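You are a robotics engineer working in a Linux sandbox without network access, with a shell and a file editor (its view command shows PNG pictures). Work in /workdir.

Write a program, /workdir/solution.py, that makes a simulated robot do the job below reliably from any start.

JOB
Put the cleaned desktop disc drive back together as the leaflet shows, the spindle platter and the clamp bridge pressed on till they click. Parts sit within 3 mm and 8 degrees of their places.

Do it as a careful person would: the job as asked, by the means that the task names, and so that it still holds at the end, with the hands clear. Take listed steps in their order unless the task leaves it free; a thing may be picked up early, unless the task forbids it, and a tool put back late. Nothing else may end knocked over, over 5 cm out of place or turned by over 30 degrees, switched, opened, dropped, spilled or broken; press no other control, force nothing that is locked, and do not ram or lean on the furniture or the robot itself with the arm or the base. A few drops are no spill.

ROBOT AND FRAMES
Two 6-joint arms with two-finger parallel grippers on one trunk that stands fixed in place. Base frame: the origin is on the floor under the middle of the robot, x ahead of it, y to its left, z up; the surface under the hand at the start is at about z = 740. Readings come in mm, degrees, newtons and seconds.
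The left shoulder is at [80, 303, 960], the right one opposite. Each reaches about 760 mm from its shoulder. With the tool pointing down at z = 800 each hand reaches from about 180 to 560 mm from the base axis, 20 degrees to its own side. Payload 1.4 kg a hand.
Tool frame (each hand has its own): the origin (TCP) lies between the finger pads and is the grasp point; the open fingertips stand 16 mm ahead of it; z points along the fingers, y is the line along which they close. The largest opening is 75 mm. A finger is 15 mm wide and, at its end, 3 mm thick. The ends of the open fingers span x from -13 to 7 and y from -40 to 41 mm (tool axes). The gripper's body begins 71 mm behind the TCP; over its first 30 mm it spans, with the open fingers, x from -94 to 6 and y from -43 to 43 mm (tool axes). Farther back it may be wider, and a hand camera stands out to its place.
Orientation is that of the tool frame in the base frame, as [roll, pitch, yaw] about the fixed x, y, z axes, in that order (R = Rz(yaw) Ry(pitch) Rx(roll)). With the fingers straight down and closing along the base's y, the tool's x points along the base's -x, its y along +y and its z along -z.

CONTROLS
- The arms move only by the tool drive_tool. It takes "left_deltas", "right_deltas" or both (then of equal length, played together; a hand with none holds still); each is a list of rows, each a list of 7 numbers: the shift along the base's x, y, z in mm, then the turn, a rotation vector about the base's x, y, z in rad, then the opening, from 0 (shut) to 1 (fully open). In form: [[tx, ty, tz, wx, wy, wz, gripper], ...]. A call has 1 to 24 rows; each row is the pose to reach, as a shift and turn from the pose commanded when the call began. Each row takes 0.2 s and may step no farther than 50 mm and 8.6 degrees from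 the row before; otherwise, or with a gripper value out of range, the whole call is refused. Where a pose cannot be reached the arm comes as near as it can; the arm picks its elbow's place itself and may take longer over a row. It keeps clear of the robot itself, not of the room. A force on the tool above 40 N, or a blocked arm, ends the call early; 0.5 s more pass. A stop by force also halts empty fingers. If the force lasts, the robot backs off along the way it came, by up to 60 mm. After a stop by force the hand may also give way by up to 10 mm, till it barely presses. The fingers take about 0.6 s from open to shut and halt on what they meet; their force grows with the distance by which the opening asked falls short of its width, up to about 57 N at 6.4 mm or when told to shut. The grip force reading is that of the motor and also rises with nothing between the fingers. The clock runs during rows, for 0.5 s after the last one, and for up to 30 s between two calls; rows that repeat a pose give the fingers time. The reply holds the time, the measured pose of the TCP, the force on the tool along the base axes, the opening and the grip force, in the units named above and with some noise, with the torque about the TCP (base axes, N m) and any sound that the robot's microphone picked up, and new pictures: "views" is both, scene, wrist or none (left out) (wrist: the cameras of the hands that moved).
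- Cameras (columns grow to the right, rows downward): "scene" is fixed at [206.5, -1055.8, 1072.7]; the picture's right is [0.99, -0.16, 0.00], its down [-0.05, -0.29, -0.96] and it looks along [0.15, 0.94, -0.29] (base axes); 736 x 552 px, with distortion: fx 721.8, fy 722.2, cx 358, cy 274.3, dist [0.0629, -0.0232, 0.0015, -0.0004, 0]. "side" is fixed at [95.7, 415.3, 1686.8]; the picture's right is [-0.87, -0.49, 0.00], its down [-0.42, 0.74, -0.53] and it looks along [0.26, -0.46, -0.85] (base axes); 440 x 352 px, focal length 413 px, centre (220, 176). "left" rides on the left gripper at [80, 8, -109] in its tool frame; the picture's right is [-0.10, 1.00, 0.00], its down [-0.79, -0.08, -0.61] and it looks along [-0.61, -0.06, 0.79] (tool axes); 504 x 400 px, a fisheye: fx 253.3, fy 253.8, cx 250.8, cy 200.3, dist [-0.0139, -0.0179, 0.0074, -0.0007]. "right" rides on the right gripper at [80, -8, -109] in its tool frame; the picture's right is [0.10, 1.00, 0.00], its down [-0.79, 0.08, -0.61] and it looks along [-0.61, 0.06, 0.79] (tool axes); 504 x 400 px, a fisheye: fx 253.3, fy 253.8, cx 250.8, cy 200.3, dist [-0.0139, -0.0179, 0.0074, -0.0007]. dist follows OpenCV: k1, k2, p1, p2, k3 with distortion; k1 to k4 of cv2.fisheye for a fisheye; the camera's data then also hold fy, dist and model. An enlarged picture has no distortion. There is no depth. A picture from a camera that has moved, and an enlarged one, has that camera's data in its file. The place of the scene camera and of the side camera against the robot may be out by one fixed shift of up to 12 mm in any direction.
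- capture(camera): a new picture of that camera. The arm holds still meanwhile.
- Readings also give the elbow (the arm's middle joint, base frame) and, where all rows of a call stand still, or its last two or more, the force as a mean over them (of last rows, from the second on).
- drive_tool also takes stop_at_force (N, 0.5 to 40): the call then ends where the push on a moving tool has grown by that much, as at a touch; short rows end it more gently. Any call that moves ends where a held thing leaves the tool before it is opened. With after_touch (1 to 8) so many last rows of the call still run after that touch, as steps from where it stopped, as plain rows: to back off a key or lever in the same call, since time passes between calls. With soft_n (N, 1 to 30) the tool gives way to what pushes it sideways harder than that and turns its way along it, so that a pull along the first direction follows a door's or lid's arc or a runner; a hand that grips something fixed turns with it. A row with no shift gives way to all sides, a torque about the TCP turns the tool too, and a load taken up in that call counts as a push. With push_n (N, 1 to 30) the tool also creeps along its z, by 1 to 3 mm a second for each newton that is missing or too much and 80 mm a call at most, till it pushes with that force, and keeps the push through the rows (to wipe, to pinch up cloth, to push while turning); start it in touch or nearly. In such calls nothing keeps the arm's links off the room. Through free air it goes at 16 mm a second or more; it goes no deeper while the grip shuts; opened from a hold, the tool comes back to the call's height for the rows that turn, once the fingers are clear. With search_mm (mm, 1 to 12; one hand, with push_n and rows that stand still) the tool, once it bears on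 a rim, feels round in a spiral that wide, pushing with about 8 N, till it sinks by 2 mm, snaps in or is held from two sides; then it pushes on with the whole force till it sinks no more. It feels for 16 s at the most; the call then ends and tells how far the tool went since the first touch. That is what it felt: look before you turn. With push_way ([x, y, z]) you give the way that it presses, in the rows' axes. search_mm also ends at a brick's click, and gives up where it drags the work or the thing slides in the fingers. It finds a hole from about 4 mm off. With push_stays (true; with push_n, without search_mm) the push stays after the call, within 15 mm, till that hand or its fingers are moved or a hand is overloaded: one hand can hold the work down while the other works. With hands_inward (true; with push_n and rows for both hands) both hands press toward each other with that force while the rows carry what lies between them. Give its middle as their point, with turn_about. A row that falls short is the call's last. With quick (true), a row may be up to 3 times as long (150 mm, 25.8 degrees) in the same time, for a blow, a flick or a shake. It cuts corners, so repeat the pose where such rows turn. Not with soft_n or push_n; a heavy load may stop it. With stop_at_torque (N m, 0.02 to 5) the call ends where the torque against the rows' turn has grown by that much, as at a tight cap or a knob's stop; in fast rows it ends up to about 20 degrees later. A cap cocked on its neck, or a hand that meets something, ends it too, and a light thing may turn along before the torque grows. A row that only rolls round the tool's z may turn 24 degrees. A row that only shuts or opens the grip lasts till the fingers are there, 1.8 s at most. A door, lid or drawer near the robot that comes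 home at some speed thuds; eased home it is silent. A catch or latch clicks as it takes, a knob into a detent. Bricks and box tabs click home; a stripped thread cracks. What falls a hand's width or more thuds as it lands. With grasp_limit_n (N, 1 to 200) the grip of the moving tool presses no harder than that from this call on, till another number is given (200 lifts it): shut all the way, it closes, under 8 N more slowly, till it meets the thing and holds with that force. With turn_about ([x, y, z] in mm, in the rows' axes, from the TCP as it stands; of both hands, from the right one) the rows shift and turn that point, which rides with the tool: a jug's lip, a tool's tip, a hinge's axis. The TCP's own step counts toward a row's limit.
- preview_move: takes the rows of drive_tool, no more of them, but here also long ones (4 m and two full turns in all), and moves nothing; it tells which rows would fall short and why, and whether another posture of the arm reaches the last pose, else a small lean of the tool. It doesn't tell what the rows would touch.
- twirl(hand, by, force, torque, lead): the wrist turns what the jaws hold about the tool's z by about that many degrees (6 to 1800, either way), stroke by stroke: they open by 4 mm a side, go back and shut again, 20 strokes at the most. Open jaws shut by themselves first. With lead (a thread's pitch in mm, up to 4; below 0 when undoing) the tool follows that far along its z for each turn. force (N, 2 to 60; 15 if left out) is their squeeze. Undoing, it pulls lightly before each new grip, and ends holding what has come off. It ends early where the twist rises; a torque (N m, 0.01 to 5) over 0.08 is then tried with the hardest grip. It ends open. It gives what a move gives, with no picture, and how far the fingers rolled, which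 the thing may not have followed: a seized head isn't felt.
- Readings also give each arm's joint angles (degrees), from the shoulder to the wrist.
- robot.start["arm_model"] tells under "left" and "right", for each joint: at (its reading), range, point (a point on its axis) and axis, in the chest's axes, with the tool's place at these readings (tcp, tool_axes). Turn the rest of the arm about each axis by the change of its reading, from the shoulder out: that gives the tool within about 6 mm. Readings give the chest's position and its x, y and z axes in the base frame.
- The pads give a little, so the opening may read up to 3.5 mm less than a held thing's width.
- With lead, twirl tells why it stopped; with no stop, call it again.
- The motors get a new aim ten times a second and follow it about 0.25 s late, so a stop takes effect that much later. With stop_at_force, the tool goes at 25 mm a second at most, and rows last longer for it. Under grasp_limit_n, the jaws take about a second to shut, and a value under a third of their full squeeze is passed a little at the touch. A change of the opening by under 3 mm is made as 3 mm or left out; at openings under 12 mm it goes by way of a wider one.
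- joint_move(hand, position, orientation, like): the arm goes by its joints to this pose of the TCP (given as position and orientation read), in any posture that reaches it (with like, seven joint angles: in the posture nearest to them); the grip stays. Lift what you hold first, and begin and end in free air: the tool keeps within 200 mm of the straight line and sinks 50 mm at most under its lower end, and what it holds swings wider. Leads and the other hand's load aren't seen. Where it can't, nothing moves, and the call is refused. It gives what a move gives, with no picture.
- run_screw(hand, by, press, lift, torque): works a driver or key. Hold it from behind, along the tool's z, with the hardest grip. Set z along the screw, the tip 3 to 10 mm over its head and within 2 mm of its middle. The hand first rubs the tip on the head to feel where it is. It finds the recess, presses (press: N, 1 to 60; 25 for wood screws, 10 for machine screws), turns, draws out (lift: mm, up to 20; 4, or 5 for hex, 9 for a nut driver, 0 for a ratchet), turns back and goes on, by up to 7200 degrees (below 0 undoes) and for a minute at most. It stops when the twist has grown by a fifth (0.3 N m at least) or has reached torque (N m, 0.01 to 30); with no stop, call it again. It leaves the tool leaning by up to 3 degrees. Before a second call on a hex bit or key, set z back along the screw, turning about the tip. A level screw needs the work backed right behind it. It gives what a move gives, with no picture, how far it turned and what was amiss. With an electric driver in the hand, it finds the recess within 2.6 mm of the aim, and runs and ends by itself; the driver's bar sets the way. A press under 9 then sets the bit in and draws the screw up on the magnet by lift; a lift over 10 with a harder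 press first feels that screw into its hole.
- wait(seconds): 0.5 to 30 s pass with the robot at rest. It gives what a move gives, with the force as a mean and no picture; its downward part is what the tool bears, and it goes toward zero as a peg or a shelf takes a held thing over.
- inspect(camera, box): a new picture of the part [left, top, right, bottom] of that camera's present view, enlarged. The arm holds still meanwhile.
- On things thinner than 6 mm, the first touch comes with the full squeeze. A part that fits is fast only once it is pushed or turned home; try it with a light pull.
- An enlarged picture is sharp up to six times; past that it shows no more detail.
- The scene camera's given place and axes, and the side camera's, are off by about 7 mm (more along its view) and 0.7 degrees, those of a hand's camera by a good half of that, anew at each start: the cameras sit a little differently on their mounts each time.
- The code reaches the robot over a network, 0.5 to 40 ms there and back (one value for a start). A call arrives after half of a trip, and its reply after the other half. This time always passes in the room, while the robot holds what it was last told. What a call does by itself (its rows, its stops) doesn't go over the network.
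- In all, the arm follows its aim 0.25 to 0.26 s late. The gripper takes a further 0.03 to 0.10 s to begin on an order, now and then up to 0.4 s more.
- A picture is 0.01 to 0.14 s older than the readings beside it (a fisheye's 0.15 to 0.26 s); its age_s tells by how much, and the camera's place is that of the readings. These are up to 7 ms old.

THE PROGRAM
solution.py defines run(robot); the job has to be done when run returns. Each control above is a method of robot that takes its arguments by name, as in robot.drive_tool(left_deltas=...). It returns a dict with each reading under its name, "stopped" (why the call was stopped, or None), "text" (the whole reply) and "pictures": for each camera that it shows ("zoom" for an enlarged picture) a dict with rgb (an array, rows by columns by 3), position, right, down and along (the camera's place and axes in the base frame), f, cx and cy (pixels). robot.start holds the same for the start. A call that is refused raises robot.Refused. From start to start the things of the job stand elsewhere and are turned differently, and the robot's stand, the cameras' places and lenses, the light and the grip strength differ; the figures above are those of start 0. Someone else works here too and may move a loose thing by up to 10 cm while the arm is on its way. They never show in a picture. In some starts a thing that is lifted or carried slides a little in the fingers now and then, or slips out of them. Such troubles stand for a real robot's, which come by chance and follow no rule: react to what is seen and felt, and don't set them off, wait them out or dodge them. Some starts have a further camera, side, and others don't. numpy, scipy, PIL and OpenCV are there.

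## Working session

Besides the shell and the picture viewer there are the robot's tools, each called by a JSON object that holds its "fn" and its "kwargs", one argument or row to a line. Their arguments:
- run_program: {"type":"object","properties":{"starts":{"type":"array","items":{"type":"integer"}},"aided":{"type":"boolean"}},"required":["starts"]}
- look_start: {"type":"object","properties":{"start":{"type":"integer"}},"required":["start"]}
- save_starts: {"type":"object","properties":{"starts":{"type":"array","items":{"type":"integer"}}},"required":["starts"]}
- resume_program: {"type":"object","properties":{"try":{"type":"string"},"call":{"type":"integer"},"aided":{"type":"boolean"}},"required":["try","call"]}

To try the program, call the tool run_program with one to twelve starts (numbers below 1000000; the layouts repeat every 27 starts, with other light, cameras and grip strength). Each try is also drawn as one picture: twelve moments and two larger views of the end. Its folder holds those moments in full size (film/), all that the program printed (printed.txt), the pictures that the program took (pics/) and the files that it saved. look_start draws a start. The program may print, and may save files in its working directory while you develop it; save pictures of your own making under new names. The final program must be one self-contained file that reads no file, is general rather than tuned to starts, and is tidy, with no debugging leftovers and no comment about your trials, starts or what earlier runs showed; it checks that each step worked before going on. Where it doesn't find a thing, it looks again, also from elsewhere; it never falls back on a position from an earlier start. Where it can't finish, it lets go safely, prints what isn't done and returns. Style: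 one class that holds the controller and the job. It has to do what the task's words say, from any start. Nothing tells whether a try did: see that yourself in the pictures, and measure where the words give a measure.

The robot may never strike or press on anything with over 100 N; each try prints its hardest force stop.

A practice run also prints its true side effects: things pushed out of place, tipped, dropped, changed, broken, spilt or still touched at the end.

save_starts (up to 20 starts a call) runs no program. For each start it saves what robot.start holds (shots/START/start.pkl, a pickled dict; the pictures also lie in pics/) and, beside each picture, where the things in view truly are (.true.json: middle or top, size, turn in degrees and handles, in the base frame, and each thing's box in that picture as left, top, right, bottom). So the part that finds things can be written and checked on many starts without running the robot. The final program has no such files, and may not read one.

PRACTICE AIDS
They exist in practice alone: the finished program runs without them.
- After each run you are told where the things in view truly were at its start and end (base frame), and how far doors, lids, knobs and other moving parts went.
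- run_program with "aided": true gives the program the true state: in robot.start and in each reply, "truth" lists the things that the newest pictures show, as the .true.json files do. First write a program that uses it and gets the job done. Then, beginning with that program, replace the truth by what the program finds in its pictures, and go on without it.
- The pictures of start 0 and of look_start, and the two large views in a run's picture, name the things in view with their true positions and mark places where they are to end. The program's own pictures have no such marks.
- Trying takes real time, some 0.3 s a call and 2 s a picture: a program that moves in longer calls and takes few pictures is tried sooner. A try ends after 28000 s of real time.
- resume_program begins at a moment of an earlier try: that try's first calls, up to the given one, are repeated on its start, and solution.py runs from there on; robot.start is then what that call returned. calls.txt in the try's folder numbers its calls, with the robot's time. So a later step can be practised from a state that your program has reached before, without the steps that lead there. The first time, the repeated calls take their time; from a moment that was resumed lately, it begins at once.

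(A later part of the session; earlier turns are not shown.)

```bash
cd /workdir; cat src/a_geom.py src/b_parts.py
```

```text
import contextlib
import functools
import itertools
from types import SimpleNamespace as Record

import cv2
import numpy as np
from scipy import ndimage
from scipy.linalg import block_diag
from scipy.spatial.transform import Rotation


# ---------------------------------------------------------------- rigid poses

def rotation(vector):
    return cv2.Rodrigues(np.asarray(vector, float))[0]


def rotation_vector(matrix):
    if np.trace(matrix) > 2.999:
        skew = matrix - matrix.T
        return np.array([skew[2, 1], skew[0, 2], skew[1, 0]]) / 2
    return Rotation.from_matrix(matrix).as_rotvec()


def pose(position=(0, 0, 0), axes=None, yaw=0.0):
    """4x4 pose from a position and either its axes or a yaw in degrees."""
    matrix = np.eye(4)
    matrix[:3, :3] = rotation([0, 0, np.radians(yaw)]) if axes is None else axes
    matrix[:3, 3] = position
    return matrix


def inverse(matrix):
    return pose(-matrix[:3, :3].T @ matrix[:3, 3], matrix[:3, :3].T)


def apply(matrix, points):
    return np.asarray(points, float) @ matrix[:3, :3].T + matrix[:3, 3]


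def nudged(matrix, step):
    """The pose shifted and turned by a 6-vector given in its own axes."""
    return matrix @ pose(step[:3], rotation(step[3:]))


def step_between(first, second):
    relative = inverse(first) @ second
    return np.r_[relative[:3, 3], rotation_vector(relative[:3, :3])]


def shifted(matrix, shift):
    return pose(matrix[:3, 3] + shift, matrix[:3, :3])


def yaw_of(matrix):
    return np.degrees(np.arctan2(matrix[1, 0], matrix[0, 0]))


def tilt_of(matrix):
    return np.degrees(np.arccos(np.clip(matrix[2, 2], -1, 1)))


def unit(vectors):
    return vectors / (np.linalg.norm(vectors, axis=-1, keepdims=True) + 1e-12)


def spread(shift, turn):
    """Pose covariance from standard deviations in mm and degrees."""
    return np.diag(np.r_[np.ones(3) * shift, np.ones(3) * np.radians(turn)] ** 2)


# ---------------------------------------------------------------- solid models

BLOCK_EDGES = np.array([(0, 1), (1, 2), (2, 3), (3, 0), (4, 5), (5, 6), (6, 7), (7, 4),
                        (0, 4), (1, 5), (2, 6), (3, 7)])
BLOCK_FACES = np.array([(0, 3, 2), (4, 5, 6), (0, 1, 5), (1, 2, 6), (2, 3, 7), (3, 0, 4)])


def block(x, y, z, colour, top_x=None, top_y=None, frame=np.eye(4), edges=True):
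    """A box, tapered where its top face has a span of its own."""
    def face(xs, ys, height):
        (x0, x1), (y0, y1) = sorted(xs), sorted(ys)
        return [(x0, y0, height), (x1, y0, height), (x1, y1, height), (x0, y1, height)]
    corners = face(x, y, z[0]) + face(top_x or x, top_y or y, z[1])
    return Record(corners=apply(frame, corners), colour=colour, edges=edges)


def cone(centre, z, radius, colour, top=None, edges=True):
    """An upright cylinder, or a cone where its top has a radius of its own."""
    shape = (*centre, *z, radius, radius if top is None else top)
    return Record(shape=shape, colour=colour, edges=edges)


def disc(centre, z, radius, colour):
    """A painted circle or the mouth of a hole."""
    return cone(centre, (z - 0.02, z + 0.02), radius, colour)


def model(*solids, grain=0.0, window=None):
    """Solids made ready for ray casting.

    grain: the pitch of any teeth on their edges; window: the corners of a cut through the round ones.
    """
    blocks = [s for s in solids if hasattr(s, 'corners')]
    cones = [s for s in solids if hasattr(s, 'shape')]
    corners = np.array([s.corners for s in blocks]).reshape(-1, 8, 3)
    a, b, c = (corners[:, BLOCK_FACES[:, i]] for i in range(3))
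    normals = unit(np.cross(b - a, c - b))
    shapes = np.array([s.shape for s in cones], float).reshape(-1, 6)
    points = [corners.reshape(-1, 3)]
    for x, y, z0, z1, r0, r1 in shapes:
        points.append([(x + r * np.cos(t), y + r * np.sin(t), z)
                       for z, r in ((z0, r0), (z1, r1)) for t in np.arange(12) * np.pi / 6])
    points = np.vstack(points)
    low, high = points.min(0), points.max(0)
    return Record(
        normals=normals, offsets=(normals * a).sum(-1), shapes=shapes, points=points, grain=grain, window=window,
        stretch=np.eye(3), shrink=np.eye(3), vagueness=0.04 + 0.04 * grain,
        colours=np.array([s.colour for s in blocks + cones], float),
        segments=corners[[s.edges for s in blocks]][:, BLOCK_EDGES].reshape(-1, 2, 3),
        outlined=shapes[[s.edges for s in cones]], low=low, high=high, centre=(low + high) / 2,
        radius=np.linalg.norm(points - (low + high) / 2, axis=1).max())


def cast_on_model(body, origin, rays):
    """Distance, solid and surface normal where unit rays first meet a model."""
    origin, rays = body.shrink @ origin, rays @ body.shrink.T
    index, distances = np.arange(len(rays)), []
    with np.errstate(divide='ignore', invalid='ignore'):
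        if len(body.normals):
            slope = (body.normals.reshape(-1, 3) @ rays.T).reshape(-1, 6, len(rays))
            reach = (body.offsets - body.normals @ origin)[:, :, None] / slope
            entry = np.where(slope < 0, reach, -np.inf)
            enter, leave = entry.max(1), np.where(slope >= 0, reach, np.inf).min(1)
            distances.append(np.where((enter < leave) & (enter > 0), enter, np.inf))
        if len(body.shapes):
            x, y, z0, z1, r0, r1 = body.shapes.T[:, :, None]
            taper = (r1 - r0) / (z1 - z0)
            ox, oy, radius = origin[0] - x, origin[1] - y, r0 + taper * (origin[2] - z0)
            a = rays[:, 0] ** 2 + rays[:, 1] ** 2 - (taper * rays[:, 2]) ** 2
            b = ox * rays[:, 0] + oy * rays[:, 1] - radius * taper * rays[:, 2]
            c = ox ** 2 + oy ** 2 - radius ** 2
            ta, tb = (z0 - origin[2]) / rays[:, 2], (z1 - origin[2]) / rays[:, 2]
            near, far = np.minimum(ta, tb), np.maximum(ta, tb)
            on_cap = (a * near + 2 * b) * near + c <= 0
            side = (-b - np.sqrt(b * b - a * c)) / a
            hit = np.where(on_cap, near, np.where((side > near) & (side < far), side, np.inf))
            if body.window:
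                spots = origin[:2] + hit[..., None] * rays[:, :2]
                hit[((spots > body.window[0]) & (spots < body.window[1])).all(2)] = np.inf
            distances.append(np.where(hit > 0, hit, np.inf))
    distances = np.vstack(distances)
    solid = distances.argmin(0)
    distance = distances[solid, index]
    normals = np.zeros((len(rays), 3))
    on_block = (solid < len(body.normals)) & np.isfinite(distance)
    if on_block.any():
        k = solid[on_block]
        normals[on_block] = body.normals[k, entry[k, :, index[on_block]].argmax(1)]
    on_cone = (solid >= len(body.normals)) & np.isfinite(distance)
    if on_cone.any():
        k = solid[on_cone] - len(body.normals)
        outward = unit((origin + rays[on_cone] * distance[on_cone, None])[:, :2] - body.shapes[k, :2])
        normals[on_cone] = np.where(on_cap[k, index[on_cone], None],
                                    -np.sign(rays[on_cone, 2:]) * [0, 0, 1],
                                    unit(np.c_[outward, -taper[k, 0]]))
    return distance, solid, normals


def cast(scene, rays):
    """Distance, log colour and owner seen along rays; scene = [(model, pose in the camera)]."""
    distance = np.full(len(rays), np.inf)
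    colour = np.tile(np.array(TABLE_BLUE, float), (len(rays), 1))
    owner = np.full(len(rays), -1)
    for number, (body, place) in enumerate(scene):
        centre = apply(place, body.centre)
        near = np.flatnonzero(centre @ centre - (rays @ centre) ** 2 < (body.radius + 1) ** 2)
        if len(near):
            found, solid, normals = cast_on_model(body, inverse(place)[:3, 3], rays[near] @ place[:3, :3])
            front = found < distance[near]
            shade = 0.6 + 0.4 * np.abs(normals[front, 2:])
            distance[near[front]] = found[front]
            colour[near[front]] = body.colours[solid[front]] * shade
            owner[near[front]] = number
    return distance, np.log(colour + DARK_LEVEL), owner


def outline(body, eye, spacing):
    """Points and tangents on every edge and silhouette line of a model seen from eye."""
    eye, segments, points, tangents = body.shrink @ eye, [body.segments], [], []
    for x, y, z0, z1, r0, r1 in body.outlined:
        for z, r in ((z1, r1), (z0, r0))[:1 + (z1 - z0 > 0.1)]:
            count = int(max(2 * np.pi * r / spacing, 4 * r ** 0.5))
            angle = (np.arange(count) + 0.5) * 2 * np.pi / max(count, 1)
            points.append(np.c_[x + r * np.cos(angle), y + r * np.sin(angle), np.full(count, z)])
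            tangents.append(np.c_[-np.sin(angle), np.cos(angle), np.zeros(count)])
        ratio = (r0 + (r1 - r0) / (z1 - z0) * (eye[2] - z0)) / (np.hypot(eye[0] - x, eye[1] - y) + 1e-9)
        if z1 - z0 > 0.5 and abs(ratio) < 1:
            for angle in np.arctan2(eye[1] - y, eye[0] - x) + np.arccos(ratio) * np.array([-1, 1]):
                segments.append([[(x + r * np.cos(angle), y + r * np.sin(angle), z)
                                  for z, r in ((z0, r0), (z1, r1))]])
    segments = np.vstack(segments)
    run = segments[:, 1] - segments[:, 0]
    counts = np.floor(np.linalg.norm(run, axis=1) / spacing + 0.63).astype(int)
    which = np.repeat(np.arange(len(run)), counts)
    along = (np.arange(len(which)) - np.repeat(np.cumsum(counts) - counts, counts) + 0.5) / counts[which]
    points.append(segments[which, 0] + run[which] * along[:, None])
    tangents.append(unit(run[which]))
    return np.vstack(points) @ body.stretch.T, np.vstack(tangents) @ body.stretch.T


# ---------------------------------------------------------------- the drive's parts
# Lengths are in mm. Each model stands on its origin; the chassis has its gears towards -y.

TABLE_Z = 740.0
TABLE_BLUE, PINK = (85, 120, 150), (165, 100, 112)
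BLACK, DARK, HOLE = (42, 42, 43), (56, 56, 57), (40, 52, 64)
GREY, STEEL, WHITE, BEIGE = (105, 110, 114), (150, 153, 156), (200, 204, 195), (172, 172, 152)
RED, ORANGE, YELLOW, GOLD = (175, 50, 48), (195, 105, 35), (195, 165, 40), (175, 140, 60)
GREEN, BLUE, LENS = (45, 105, 62), (35, 75, 150), (70, 150, 205)

POSTS = [(x, y) for y in (62, -22) for x in (-38, 38)]
GEARS = {'yellow gear': (24, 14, YELLOW), 'red gear': (-2, 10, RED), 'white gear': (-32, 18, WHITE)}
GEAR_ROW, SPINDLE_ROW = -58.1, -8


def dim(colour, share):
    return tuple(share * np.array(colour))


def pin(centre, foot, shoulder, tip, radius, colour):
    return [cone(centre, (foot, shoulder), radius, colour),
            cone(centre, (shoulder, tip), radius, colour, top=0.3 * radius)]


def chassis_model():
    solids = [block((-73, 73), (-85, 85), (0.6, 3), STEEL),
              block((-58.2, 58.2), (-85, -82.2), (3, 25.6), BLACK),
              block((-73, 73), (82, 85), (3, 30.7), BLACK),
              block((-73, 73), (82, 85), (30.7, 33.6), BLACK, top_y=(84.8, 85))]
    for side in (-1, 1):
        solids.append(block((side * 58.2, side * 73), (-85, 82), (3, 26.4), BLACK))
        for span, top in (((-76.1, -62.1), 33.7), ((-28.1, 12), 36.6), ((60, 76), 33.7)):
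            solids += [block((side * 65.1, side * 73), span, (26.4, top - 3.5), BLACK),
                       block((side * 65.1, side * 73), span, (top - 3.5, top), BLACK,
                             top_x=(side * 66.8, side * 73))]
        solids += pin((side * 69.5, SPINDLE_ROW), 36.6, 40.6, 43.8, 1.7, STEEL)
        solids.append(block((side * 12, side * 24), (-8, 46), (3, 3.3), DARK))
        solids += pin((side * 20, 40), 3.3, 7.6, 11.4, 1.7, BLACK)
    for post in POSTS:
        solids += [cone(post, (3, 3.6), 5.45, BLACK)] + pin(post, 3.6, 16.4, 21.3, 2.5, BLACK)
    for x, radius, colour in GEARS.values():
        centre = (x, GEAR_ROW)
        solids += [disc(centre, 3.02, 0.91 * radius, colour), cone(centre, (3, 3.6), 4.9, BLACK)]
        solids += pin(centre, 3.6, 17.7, 21.8, 2.0, GREY)
    return model(*solids)


def board_model():
    solids = [block((-26.8, 26.8), (-29.8, 29.8), (0, 1.6), GREEN), block((-13, 13), (-8, 6), (1.6, 8), WHITE),
              block((-9, 9), (14.1, 24.9), (1.6, 3), BLACK), block((-8, 8), (-26, -12), (1.6, 3), BLACK)]
    for x in (-20, 20):
        solids += [disc((x, 20), 1.8, 4.5, WHITE), disc((x, 20), 1.83, 2.3, HOLE)]
    return model(*solids)


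def damper_model():
    return model(cone((0, 0), (0.2, 3.1), 6.5, BLUE), cone((0, 0), (3.1, 5.9), 5.5, BLUE, edges=False),
                 cone((0, 0), (5.9, 8.7), 6.5, BLUE), disc((0, 0), 9, 2.93, dim(BLUE, 0.3)))


def gear_model(radius, colour):
    teeth = np.add(dim(colour, 0.5), dim(TABLE_BLUE, 0.4))
    return model(cone((0, 0), (0, 5), radius + 1.55, teeth), disc((0, 0), 5, radius + 0.1, colour),
                 cone((0, 0), (5, 14.7), 6.5, colour), disc((0, 0), 15, 2.35, dim(colour, 0.25)), grain=3.3)


def deck_model():
    solids = [block((-47.8, 47.8), (-50.8, 50.8), (0.6, 1.2), STEEL),
              cone((0, -27), (1.2, 8.75), 13, dim(STEEL, 0.75)), *pin((0, -27), 8.75, 14.3, 16.2, 1.5, STEEL),
              block((-14, 14), (-4, 40), (1.2, 1.4), DARK),
              block((-22, 22), (-7.9, -5), (1.2, 6.55), BLACK), block((-22, 22), (41.1, 44), (1.2, 6.55), BLACK)]
    solids += [disc((x, y - 19), 1.2, 3.26, HOLE) for x, y in POSTS]
    solids += [block((x - 1.4, x + 1.4), (-5, 41.1), (3, 5.6), STEEL, edges=False) for x in (-17, 17)]
    return model(*solids)


def platter_model():
    return model(cone((0, 0), (0, 7), 14, dim(BLACK, 0.8), edges=False), disc((0, 0), 0.1, 14, dim(BLACK, 0.8)),
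                 disc((0, 0), 7.2, 13.64, dim(GREY, 0.8)), disc((0, 0), 7.25, 10.45, BLACK),
                 cone((0, 0), (8.4, 11), 7.33, GOLD, top=5))


def pickup_model():
    return model(block((-22, 22), (-11, 11), (3.6, 8.6), GREY),
                 block((-13.5, 13.5), (-10.9, 10.9), (0, 3.6), GREY, top_x=(-15, 15), edges=False),
                 block((-7.05, 7.05), (-7.05, 7.05), (8.6, 9.55), BLACK), disc((0, 0), 9.7, 2.83, LENS),
                 block((11.1, 21.7), (-9.1, 9.1), (8.6, 9.1), ORANGE))


def loader_model():
    plate, (left, right), (front, rear) = (7.4, 13), (-25.8, 25.8), (-29.35, 68.05)
    rings = [disc((0, -3.5), 13 + 0.03 * layer, radius, dim(BEIGE, shade))
             for layer, (radius, shade) in enumerate([(61.4, 0.7), (60.5, 0.93), (41.1, 0.75), (40.5, 0.93)])]
    return model(block((-63.85, 63.85), (-84.35, -81.05), (0.8, 18.9), BEIGE),
                 block((left, right), (-81.05, front), plate, BEIGE), block((left, right), (rear, 85), plate, BEIGE),
                 block((-64, left), (-81.05, 85), plate, BEIGE), block((right, 64), (-81.05, 85), plate, BEIGE),
                 *rings, window=((left, front), (right, rear)))


def bridge_model():
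    solids = [block((-73, 73), (-20, 20), (1.2, 1.5), STEEL), disc((0, 0), 1.5, 13.95, dim(PINK, 0.8))]
    for side in (-1, 1):
        solids += [block((-61.9, 61.9), (side * 18.55, side * 20), (1.5, 7.25), STEEL),
                   disc((side * 69.45, 0), 1.5, 2.4, HOLE)]
    return model(*solids)


def clamp_model():
    return model(cone((0, 0), (0, 3.6), 11, GREY, top=13, edges=False), cone((0, 0), (3.6, 11.1), 16.5, ORANGE),
                 cone((0, 0), (11.1, 12.1), 16.5, ORANGE, top=15.7), disc((0, 0), 12.1, 6, dim(STEEL, 0.85)))


def gripper_model(opening):
    """The fingers and their carriage in the tool's frame."""
    solids = [block((-94, 6.5), (-43, 43), (-101, -56), DARK, edges=False)]
    sections = [(16, -5.7, 2.9), (-10, -24.4, 7.4), (-30, -38.8, 15.4), (-56, -94, 22)]
    for side, ((z1, x1, t1), (z0, x0, t0)) in itertools.product((-1, 1), zip(sections, sections[1:])):
        inner = side * opening / 2
        solids.append(block((x0, 6.5), (inner, inner + side * t0), (z0, z1), DARK,
                            top_x=(x1, 6.5), top_y=(inner, inner + side * t1), edges=z0 > -50))
    return model(*solids)


def grip(point, across, width, cost=0.0):
    """Where the fingertips reach down to, the yaw of their closing line and the width they meet."""
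    return Record(point=np.array(point, float), across=across, width=width, cost=cost)


def kind(name, body, grips, seats, entry=0, turns=(0,), squeeze=200, rest=0, slant=0.3, base='chassis',
         clicks=False, match=0.7, lead=(0, 0, 0), proud=2.5):
    """A kind of part.

    seats: its places on the base part; entry: the height over a seat at which it is still free;
    turns: the yaws at which it looks the same, None if round; rest: the height of its pad, if any;
    slant: how far from level it may lie; squeeze: the force in N that it is gripped with, at most;
    match: the least share of its edges that a picture must show; lead: its offset on the way in;
    proud: how high over its seat it may stay until it is let go.
    """
    return Record(name=name, body=body, grips=grips, seats=[pose(seat) for seat in seats], entry=entry,
                  turns=turns, squeeze=squeeze, soft=squeeze < 20, rest=rest, slant=slant, base=base,
                  clicks=clicks, match=match, lead=np.array(lead, float), proud=proud,
                  lie=spread((0, 0, 5 if rest else 0.3), (slant, slant, 0)))


def drive_parts():
    """The chassis and then the kinds of part in the leaflet's order."""
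    walls = [grip((x, y, 11), 0, 14.8, cost=abs(y) / 60) for x in (-65.6, 65.6) for y in (-42, 0, 36)]
    walls += [grip((0, y, 11), 90, 3, cost=1.0) for y in (-83.6, 83.5)]
    motor = [grip((0, -27, 2.4), across, 26, cost=0.3 * bool(across)) for across in (0, 25, -25, 50, -50)]
    frame = [grip((x, 18, 2.4), 90, 52, cost=0.5 + abs(x) / 50) for x in (0, -14, 14)]
    strips = [grip((x, y, 8.6), 0, 38.2, cost=0.4) for x in (-44.9, 44.9) for y in (-15, 36)]
    gears = [kind(name, gear_model(radius, colour), [grip((0, 0, 6.8), 0, 13)], [(x, GEAR_ROW, 3.6)],
                  entry=18.2, turns=None, squeeze=25, match=0.5, proud=7) for name, (x, radius, colour) in GEARS.items()]
    return [
        kind('chassis', chassis_model(), walls, []),
        kind('board', board_model(), [grip((0, -1, 2.8), 0, 26), grip((0, -1, 3.6), 90, 14, cost=0.3)],
             [(0, 20, 3.3)], entry=8.1, rest=9, slant=1.5),
        kind('damper', damper_model(), [grip((0, 0, 2.5), 0, 13)], [(x, y, 3.6) for x, y in POSTS],
             entry=17.7, turns=None, squeeze=12, match=0.55, proud=7),
        *gears,
        kind('deck', deck_model(), motor + frame + [grip((0, -6.5, 2.4), 0, 44, cost=0.8)],
             [(0, 19, 12.6)], entry=8.7, rest=4, slant=5),
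        kind('platter', platter_model(), [grip((0, 0, 2.2), 0, 28)], [(0, -27, 9.5)],
             entry=6.7, turns=None, base='deck', clicks=True, match=0.65),
        kind('pickup', pickup_model(), [grip((0, 0, 2.5), 90, 22), grip((0, 0, 4.4), 0, 44, cost=0.5)],
             [(0, 18.2, 2.1)], entry=4, base='deck'),
        kind('loader', loader_model(), [grip((0, -56.85, 8.6), 90, 55), grip((0, 76.5, 8.6), 90, 17, cost=0.6), *strips],
             [(0, -4.3, 19.3)], entry=10.5, rest=7, slant=1.5, lead=(0, -1.5, 0)),
        kind('bridge', bridge_model(), [grip((x, 0, 1.5), 90, 40, cost=abs(x) / 25) for x in (0, -25, 25)],
             [(0, SPINDLE_ROW, 36.6)], entry=7.2, turns=(0, 180), rest=9, slant=1.5, clicks=True),
        kind('clamp', clamp_model(), [grip((0, 0, 5.5), 0, 33)], [(0, 0, -2.1)],
             entry=6, turns=None, base='bridge', proud=3.5),
    ]
```

```bash
cd /workdir; cat src/c_fit.py src/d_arm.py
```

```text
# ---------------------------------------------------------------- fitting models to pictures

DARK_LEVEL = 12
COLOUR_METRIC = 2.5 * np.eye(3) - 2.0 / 3


def view_of(picture):
    """An enlarged picture, which has no distortion, made ready for fitting."""
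    image = picture['rgb'].astype(np.float32)
    return Record(image=image, smooth=cv2.GaussianBlur(image, (0, 0), 0.7), f=picture['f'],
                  centre=np.array([picture['cx'], picture['cy']]) - 0.5,
                  size=np.array(image.shape[1::-1]), slopes={})


def project(view, points):
    return view.f * points[..., :2] / np.maximum(points[..., 2:], 1) + view.centre


def rays_through(view, pixels):
    return unit(np.c_[(pixels - view.centre) / view.f, np.ones(len(pixels))])


def pixel_normals(view, place, points, tangents):
    pixels = project(view, apply(place, points))
    along = unit(project(view, apply(place, points + 0.1 * tangents)) - pixels)
    return pixels, np.c_[-along[:, 1], along[:, 0]]


def expected_edges(view, body, place, others, blur=1.0, gap=7.0, margin=0):
    """The edges of a model that should show, with the colour step across each."""
    scale = np.linalg.norm(apply(place, body.centre)) / view.f
    points, tangents = outline(body, inverse(place)[:3, 3], gap * scale)
    pixels, normals = pixel_normals(view, place, points, tangents)
    seen = apply(place, points)
    index = np.flatnonzero(np.all((pixels > 3 - margin) & (pixels < view.size - 4 + margin), 1) & (seen[:, 2] > 20))
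    pixels, normals, depth = pixels[index], normals[index], np.linalg.norm(seen[index], axis=1)
    sides = np.vstack([pixels + blur * normals, pixels - blur * normals, pixels])
    distance, colour, owner = cast([(body, place)] + others, rays_through(view, sides))
    distance, owner, colour = distance.reshape(3, -1) - depth, owner.reshape(3, -1), colour.reshape(3, -1, 3)
    step = colour[0] - colour[1]
    slack = (0.25 + 3.5 * blur * depth / view.f) * np.where(owner[:2] == 0, 6, 2)
    shown = (distance[2] > -0.15) & (distance[:2] > -slack).all(0)
    contrast = np.linalg.norm(step @ COLOUR_METRIC, axis=1)
    keep = np.flatnonzero(shown & (contrast > 0.03))
    return Record(index=index[keep], points=points[index[keep]], tangents=tangents[index[keep]],
                  pixels=pixels[keep], normals=normals[keep], step=step[keep],
                  weight=np.clip(contrast[keep] / 0.5, 0.2, 1), spacing=gap * scale, grain=body.grain / scale)


def slopes_at(view, level):
    """Slopes of the log colour in a picture shrunk level times, padded with zeros."""
    if level not in view.slopes:
        small = cv2.resize(view.image, None, fx=1 / level, fy=1 / level, interpolation=cv2.INTER_AREA)
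        small = np.log(cv2.GaussianBlur(small, (0, 0), 0.9) + DARK_LEVEL) @ COLOUR_METRIC.astype(np.float32)
        dy, dx = np.gradient(small, axis=(0, 1))
        view.slopes[level] = np.pad(np.concatenate([dx, dy], 2), ((1, 1), (1, 1), (0, 0)))
    return view.slopes[level]


def best_shift(view, edges, pixels, reach, level):
    """Score and shift at which edges expected at these pixels agree best with the picture."""
    slopes = slopes_at(view, level)
    wanted = unit(edges.step @ COLOUR_METRIC)
    wanted = np.c_[wanted * edges.normals[:, :1], wanted * edges.normals[:, 1:]].astype(np.float32)
    steps = np.arange(-int(reach / level) - 1, int(reach / level) + 2)
    cells = np.rint((pixels + 0.5) / level + 0.5).astype(int)
    columns = np.clip(cells[:, 0, None] + steps, 0, slopes.shape[1] - 1)
    rows = np.clip(cells[:, 1, None] + steps, 0, slopes.shape[0] - 1)
    patches = slopes.reshape(-1, 6).take(rows[:, :, None] * slopes.shape[1] + columns[:, None, :], axis=0)
    agree = (patches.reshape(len(cells), -1, 6) @ wanted[:, :, None])[..., 0]
    score = edges.weight @ np.clip(agree / 0.1, -0.5, 1) / (edges.weight.sum() + 3)
    row, column = divmod(int(score.argmax()), len(steps))
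    return score.max(), level * np.array([steps[column], steps[row]], float)


def edge_candidates(view, edges, pixels, normals, reach):
    """Offsets and merits of the edges that the picture shows along each normal."""
    offsets = np.arange(-reach - 2.0, reach + 2.1, 0.5)
    along = np.c_[normals[:, 1], -normals[:, 0]]
    profile = 0
    asides = np.linspace(-1, 1, 7 if edges.grain else 3) * max(1.2, 0.43 * edges.grain)
    for aside in asides:
        grid = ((pixels + aside * along)[:, None] + offsets[:, None] * normals[:, None]).astype(np.float32)
        profile = profile + cv2.remap(view.smooth, grid, None, cv2.INTER_CUBIC, borderMode=cv2.BORDER_REPLICATE)
    profile /= len(asides)
    strength = np.linalg.norm(profile[:, 2:] - profile[:, :-2], axis=2)
    before, middle, after = strength[:, 2:-4], strength[:, 3:-3], strength[:, 4:-2]
    step = (np.log(np.maximum(profile[:, 7:-1], 0) + DARK_LEVEL)
            - np.log(np.maximum(profile[:, 1:-7], 0) + DARK_LEVEL)) @ COLOUR_METRIC
    size = np.linalg.norm(step, axis=2)
    likeness = (unit(step) * unit(edges.step @ COLOUR_METRIC)[:, None]).sum(2)
    trust = edges.weight[:, None] ** 2
    merit = size ** 2 / (size ** 2 + 0.12 ** 2) * (trust * np.clip(0.45 + 0.7 * likeness, 0, 1) + (1 - trust) * 0.8)
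    merit *= (middle >= before) & (middle > after) & (middle > 1.5)
    vertex = 0.25 * (before - after) / np.minimum(before - 2 * middle + after, -1e-6)
    return offsets[4:-4] + np.clip(vertex, -0.5, 0.5), merit


def pixel_jacobian(view, place, points, normals):
    """How far a small step of the pose moves each point along its picture normal."""
    seen = apply(place, points)
    pull = np.c_[normals, -(normals * seen[:, :2]).sum(1) / seen[:, 2]] * (view.f / seen[:, 2:])
    pull = pull @ place[:3, :3]
    return np.c_[pull, np.cross(points, pull)]


def refine(view, body, place, prior, covariance, others, reach):
    """Pull a pose onto the picture's edges; gives the pose, its information and the match."""
    stiffness = np.linalg.inv(covariance)
    for reach in [r for r in (reach, reach / 2) if r > 3.5] + [3, 2]:
        edges = expected_edges(view, body, place, others, blur=max(1.0, reach / 5))
        if len(edges.points) < 8:
            return None
        pixels, normals = edges.pixels, edges.normals
        offsets, merit = edge_candidates(view, edges, pixels, normals, reach)
        rows = np.arange(len(pixels))
        scale = view.f / np.linalg.norm(apply(place, body.centre))
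        share = edges.weight * min(1.0, 60 / edges.weight.sum())
        for width in reach * np.array([0.6, 0.45, 0.35, 0.3]):
            moved = ((project(view, apply(place, edges.points)) - pixels) * normals).sum(1)
            miss = offsets - moved[:, None]
            belief = merit * np.exp(-0.5 * (miss / width) ** 2)
            chosen = belief.argmax(1)
            miss, belief = miss[rows, chosen], belief[rows, chosen]
            weight = share * belief / (belief + 0.25) / (0.3 ** 2 + (0.07 * scale) ** 2 + (0.4 * width) ** 2)
            jacobian = pixel_jacobian(view, place, edges.points, normals)
            information = jacobian.T @ (jacobian * weight[:, None])
            pull = jacobian.T @ (weight * miss)
            step = np.linalg.solve(information + stiffness, pull + stiffness @ step_between(place, prior))
            place = nudged(place, step)
    found = merit[rows, chosen] * np.exp(-0.5 * (miss / (0.9 + 0.08 * scale)) ** 2)
    middle = edges.points.mean(0)
    sight = np.r_[middle - inverse(place)[:3, 3], 0, 0, 0]
    vague = body.vagueness + 0.25 / scale
    scatter = np.cov(edges.points.T)
    turns = vague ** 2 * np.linalg.inv((np.trace(scatter) + 0.1) * np.eye(3) - scatter) * 2 / 3
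    bias = adjoint(pose(middle)) @ (spread(0.1, 0.15) + block_diag(np.zeros((3, 3)), turns)) @ adjoint(pose(middle)).T
    bias += np.outer(sight, sight) * vague ** 2 / np.trace(scatter)
    return Record(place=place, bias=bias, information=information, pull=pull - information @ step, edges=edges,
                  match=edges.weight @ np.minimum(found / 0.6, 1) / edges.weight.sum(),
                  support=edges.weight.sum(), miss=miss, weight=weight, normals=normals)


def rough_fits(view, body, prior, covariance, others):
    """Scored poses from a coarse search over the ways in which the prior may be wrong."""
    points = outline(body, inverse(prior)[:3, 3], body.radius / 10)[0]
    seen = apply(prior, points)
    points = points[(np.abs(project(view, seen) / view.size - 0.5) < 0.6).all(1) & (seen[:, 2] > 30)]
    if len(points) < 4:
        return []
    values, vectors = np.linalg.eigh(covariance)
    root = vectors * np.sqrt(np.maximum(values, 0))
    motion = np.stack([pixel_jacobian(view, prior, points, np.tile(axis, (len(points), 1))) @ root
                       for axis in np.eye(2)], 1)
    slide = motion.mean(0)
    _, warps, ways = np.linalg.svd((motion - slide).reshape(-1, 6) / np.sqrt(len(points)), full_matrices=False)
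    reach = 3 * np.linalg.norm(slide, 2)
    size = np.linalg.norm(project(view, apply(prior, points)).std(0))
    if reach < 4 and warps[0] < 1.5:
        return [Record(score=0, start=prior, reach=4)]
    for level in range(1, 9):
        counts = np.minimum(np.rint(0.8 * warps[:3] / level), 3).astype(int)
        if (reach < 13 * level and np.prod(2 * counts + 1) <= 9) or size < 9 * (level + 1):
            break
    reach = min(reach, 24 * level)
    edges = expected_edges(view, body, prior, others, 1.2 * level, max(5.0, size / 6), reach / 2)
    if len(edges.points) < 8:
        return []
    starts = []
    for guess in itertools.product(*(range(-n, n + 1) for n in counts)):
        guess = np.array(guess) * 2.5 * level / warps[:3]
        if guess @ guess < 9:
            place = nudged(prior, root @ (guess @ ways[:3]))
            pixels = project(view, apply(place, edges.points))
            middle = (pixels - edges.pixels).mean(0)
            score, shift = best_shift(view, edges, pixels - middle, reach, level)
            start = shifted(place, np.r_[shift - middle, 0] * apply(place, edges.points)[:, 2].mean() / view.f)
            starts.append(Record(score=score - 0.004 * guess @ guess, start=start,
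                                 reach=np.clip(2.5 * level + 1, 4, 14)))
    return sorted(starts, key=lambda start: -start.score)[:2]


def best_of(fits):
    return max(filter(None, fits), key=lambda each: each.match, default=None)


def fit(view, body, prior, covariance, others=()):
    """Find a model near a prior pose in the camera's frame; after a poor match, search again more finely."""
    def fits_from(place, share):
        starts = rough_fits(view, body, place, share * covariance, others)
        return [refine(view, body, start.start, prior, covariance, others, start.reach)
                for start in starts if start.score >= starts[0].score - 0.07]

    others = list(others)
    best = best_of(fits_from(prior, 1))
    if best and 0.3 < best.match < 0.72:
        best = best_of([best, *fits_from(prior, 0.1), *fits_from(best.place, 0.1)])
    return best


# ---------------------------------------------------------------- arms

JOINTS = [0, 1, 3, 4, 5, 6]
# An arm's unknown errors: joint zeros, joint gains, sag, its base, play at the tool, the camera's mount.
ZEROS, GAINS, SAG, BASE, PLAY, MOUNT = (slice(a, b) for a, b in zip((0, 6, 12, 15, 21, 27), (6, 12, 15, 21, 27, 33)))
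ARM_DOUBTS = np.r_[np.radians([0.8, 1.0, 1.0, 3.5, 2.5, 4.5]), np.radians([0.9] * 6), np.radians([0.5] * 3),
                   [5, 4, 4], np.radians([0.2] * 3), [1.5] * 3, np.radians([0.35] * 3), [4.5] * 3, np.radians([0.5] * 3)]
MIDDLE_POSTURE = np.radians([0, 40, 75, 55, 90, 0])
# Friction keeps a motor short of its aim by a share of the move, up to a limit; a link trails its motor by the slack.
LAG_SHARE, LAG_LIMIT = np.array([0.6, 0.83, 0.35, 0.2, 0.85, 0.8]), np.radians([0.2, 0.49, 0.2, 0.13, 0.22, 0.2])
STIFFNESS = np.array([75e3, 75e3, 68e3, 10e3, 10e3, 10e3])
SLACK = np.radians([0.147, 0, 0, 0, 0.045, 0])
# The camera and the ends of the gripper's rail must stay ahead of the robot's stand or above it.
BULGES, STAND_FRONT, STAND_TOP = np.array([(80, 0, -109, 1), (-20, 45, -85, 1), (-20, -45, -85, 1)]), 198, 864


def turns_about(axis, angles):
    """A stack of poses that turn about the x, y or z axis (0, 1, 2)."""
    poses = np.tile(np.eye(4), (*np.shape(angles), 1, 1))
    i, j = (axis + 1) % 3, (axis + 2) % 3
    poses[..., i, i] = poses[..., j, j] = np.cos(angles)
    poses[..., j, i], poses[..., i, j] = np.sin(angles), -np.sin(angles)
    return poses


def links_of(description, chest):
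    """Link lengths and joint limits from the robot's description of an arm."""
    base, shoulder, elbow, wrist, swing, roll = np.array(description['point'])[JOINTS] + chest
    at, axis = np.radians(description['at'])[JOINTS], np.array(description['axis'][5])
    centre = swing + axis * ((roll - swing) @ axis)
    forearm = wrist - elbow
    return Record(base=np.r_[base[:2], shoulder[2]], shoulder=np.linalg.norm((shoulder - base)[:2]),
                  upper=np.linalg.norm(elbow - shoulder), fore=np.linalg.norm(forearm),
                  bend=at[1] + at[2] - np.arccos(unit(forearm)[2]), wrist=np.linalg.norm(centre - wrist),
                  hand=np.array(description['tool_axes']) @ (description['tcp'] + chest - centre),
                  limits=np.radians(description['range'])[JOINTS])


def link_spans(links, joints):
    """The outward and upward spans of the upper arm, the forearm and the wrist."""
    slopes = np.cumsum(joints[..., 1:4], -1) - [0, links.bend, 0]
    lengths = [links.upper, links.fore, links.wrist]
    return np.sin(slopes) * lengths, np.cos(slopes) * lengths


def forward(links, joints):
    """Tool poses for joint angles, one or a stack of them."""
    out, up = link_spans(links, joints)
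    tool = (turns_about(1, joints[..., 1:4].sum(-1)) @ turns_about(0, np.pi / 2 - joints[..., 4])
            @ turns_about(2, -joints[..., 5]))
    tool[..., 0, 3], tool[..., 2, 3] = links.shoulder + out.sum(-1), up.sum(-1)
    return pose(links.base) @ turns_about(2, -joints[..., 0]) @ tool @ pose(links.hand)


def backward(links, tools):
    """Joint angles that come nearest to tool poses, and the reach in mm that is left over."""
    wrist = pose(-links.base) @ tools @ pose(-links.hand)
    swing = -np.arctan2(wrist[..., 1, 3], wrist[..., 0, 3])
    wrist = turns_about(2, swing) @ wrist
    pitch = np.arctan2(wrist[..., 0, 2], wrist[..., 2, 2]) % (2 * np.pi)
    out = wrist[..., 0, 3] - links.shoulder - links.wrist * np.sin(pitch)
    up = wrist[..., 2, 3] - links.wrist * np.cos(pitch)
    span = np.hypot(out, up)
    fold = np.arccos(np.clip((span ** 2 - links.upper ** 2 - links.fore ** 2) / (2 * links.upper * links.fore), -1, 1))
    lift = np.arctan2(out, up) - np.arctan2(links.fore * np.sin(fold), links.upper + links.fore * np.cos(fold))
    joints = np.stack([swing, lift, fold + links.bend, pitch - lift - fold - links.bend,
                       np.arccos(np.clip(-wrist[..., 1, 2], -1, 1)),
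                       -np.arctan2(wrist[..., 1, 0], wrist[..., 1, 1])], -1)
    return joints, links.upper + links.fore - span


def first_doubt(links, joints):
    """The covariance of an arm's errors: they turn the tool by degrees, yet hardly shift it where it starts."""
    mix = np.diag(ARM_DOUBTS)
    swings = forward(links, joints + np.diag(ARM_DOUBTS[ZEROS]) / 100) - forward(links, joints)
    mix[BASE][:3, ZEROS] = -100 * swings[:, :3, 3].T
    return mix @ mix.T


def joint_errors(arm, joints, errors):
    levers = np.cumsum(link_spans(arm.links, joints)[0][..., ::-1], -1)[..., ::-1] / 400
    offsets = errors[ZEROS] + errors[GAINS] * (joints - MIDDLE_POSTURE)
    offsets[..., 1:4] += errors[SAG] * levers
    return offsets


def base_error(arm, errors):
    return nudged(pose(arm.links.base), errors[BASE]) @ pose(-arm.links.base)


def tool_at(arm, joints, errors=None):
    """Where the tool truly is at these joint readings."""
    errors = arm.errors if errors is None else errors
    tool = forward(arm.links, joints + joint_errors(arm, joints, errors))
    return nudged(base_error(arm, errors) @ tool, errors[PLAY])


def joints_for(arm, tools):
    """The joint readings at which the tool truly has these poses, and the reach left over."""
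    true, spare = backward(arm.links, nudged(inverse(base_error(arm, arm.errors)) @ tools, -arm.errors[PLAY]))
    joints = true - joint_errors(arm, true, arm.errors)
    joints = true - joint_errors(arm, joints, arm.errors)
    return joints, np.minimum(spare, span_left(arm.links, joints))


def aims_along(arm, path):
    """The motor angles that take the links along a path, and the aims that take the motors there."""
    def strokes(angles, now):
        return angles - np.vstack([now, now, now, now, angles])[:len(angles)]

    motors = path + SLACK * np.tanh(strokes(path, arm.joints) / np.radians(0.04))
    moves, lag = strokes(motors, arm.motors), 0
    for _ in range(12):
        lag = LAG_LIMIT * np.tanh(LAG_SHARE * (moves + lag) / LAG_LIMIT)
    return motors, motors + lag


def follow(arm, motors):
    """Take note of new motor angles and of the slack that they take up."""
    arm.motors, arm.joints = motors, np.clip(arm.joints, motors - SLACK, motors + SLACK)


def joint_travel(first, second):
    return np.degrees(np.abs(first - second)) @ [1, 1, 1, 0.5, 0.4, 0.4]


def span_left(links, joints):
    fold = np.maximum(joints[..., 2] - links.bend, 0)
    return links.upper + links.fore - np.hypot(links.upper + links.fore * np.cos(fold), links.fore * np.sin(fold))


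def posture_cost(arm, tools):
    """How awkward these tool poses are for an arm; infinite where it cannot hold them."""
    joints, spare = joints_for(arm, tools)
    both = np.stack([joints, joints + joint_errors(arm, joints, arm.errors)])
    margin = np.degrees(np.minimum(both - arm.links.limits[:, 0], arm.links.limits[:, 1] - both)).min(0)
    margin[..., 2] = 3 * (153 - np.degrees(joints[..., 2]))
    across, bulges = -arm.side * tools[..., 1, 3], tools @ BULGES.T
    room = np.maximum(bulges[..., 0, :] - STAND_FRONT, bulges[..., 2, :] - STAND_TOP).min(-1)
    cost = ((np.maximum(0, 1 - margin / 20) ** 2).sum(-1) * 2 + np.maximum(0, 1 - spare / 35) ** 2 * 2
            + 0.15 * joints[..., 5] ** 2 + 1.0 * (joints[..., 4] - np.pi / 2) ** 2
            + np.maximum(0, across / 100) ** 2 * 0.5 + np.maximum(0, 1 - room / 15) ** 2)
    return np.where((margin.min(-1) > 4) & (spare > 3) & (across < 170) & (room > 0), cost, np.inf)


def fisheye_pixels(lens, points):
    across = np.hypot(points[:, 0], points[:, 1]) + 1e-9
    angle = np.minimum(np.arctan2(across, points[:, 2]), 1.4)
    bent = angle * np.polyval([*lens['dist'][::-1], 1], angle ** 2)
    return points[:, :2] * (bent / across)[:, None] * [lens['f'], lens['fy']] + [lens['cx'], lens['cy']]


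def fisheye_rays(lens, step):
    """The directions of a coarse grid of a wide picture's pixels."""
    rows, columns = np.mgrid[step / 2:len(lens['rgb']):step, step / 2:len(lens['rgb'][0]):step]
    x, y = (columns - lens['cx']) / lens['f'], (rows - lens['cy']) / lens['fy']
    bent = np.hypot(x, y) + 1e-9
    angle = bent / np.polyval([*lens['dist'][::-1], 1], bent ** 2)
    return np.dstack([x / bent * np.sin(angle), y / bent * np.sin(angle), np.cos(angle)])


def camera_place(picture):
    axes = np.c_[picture['right'], picture['down'], picture['along']]
    return pose(picture['position'], Rotation.from_matrix(axes).as_matrix())


def read_tool(reply, hand):
    axes = Rotation.from_euler('xyz', reply[hand + '_orientation'], degrees=True).as_matrix()
    return pose(reply[hand + '_position'], axes)


def adjoint(matrix):
    """Turns a small step given in a pose's own axes into the same step in the outer frame."""
    axes = matrix[:3, :3]
    return np.block([[axes, np.cross(matrix[:3, 3], axes.T).T], [np.zeros((3, 3)), axes]])
```

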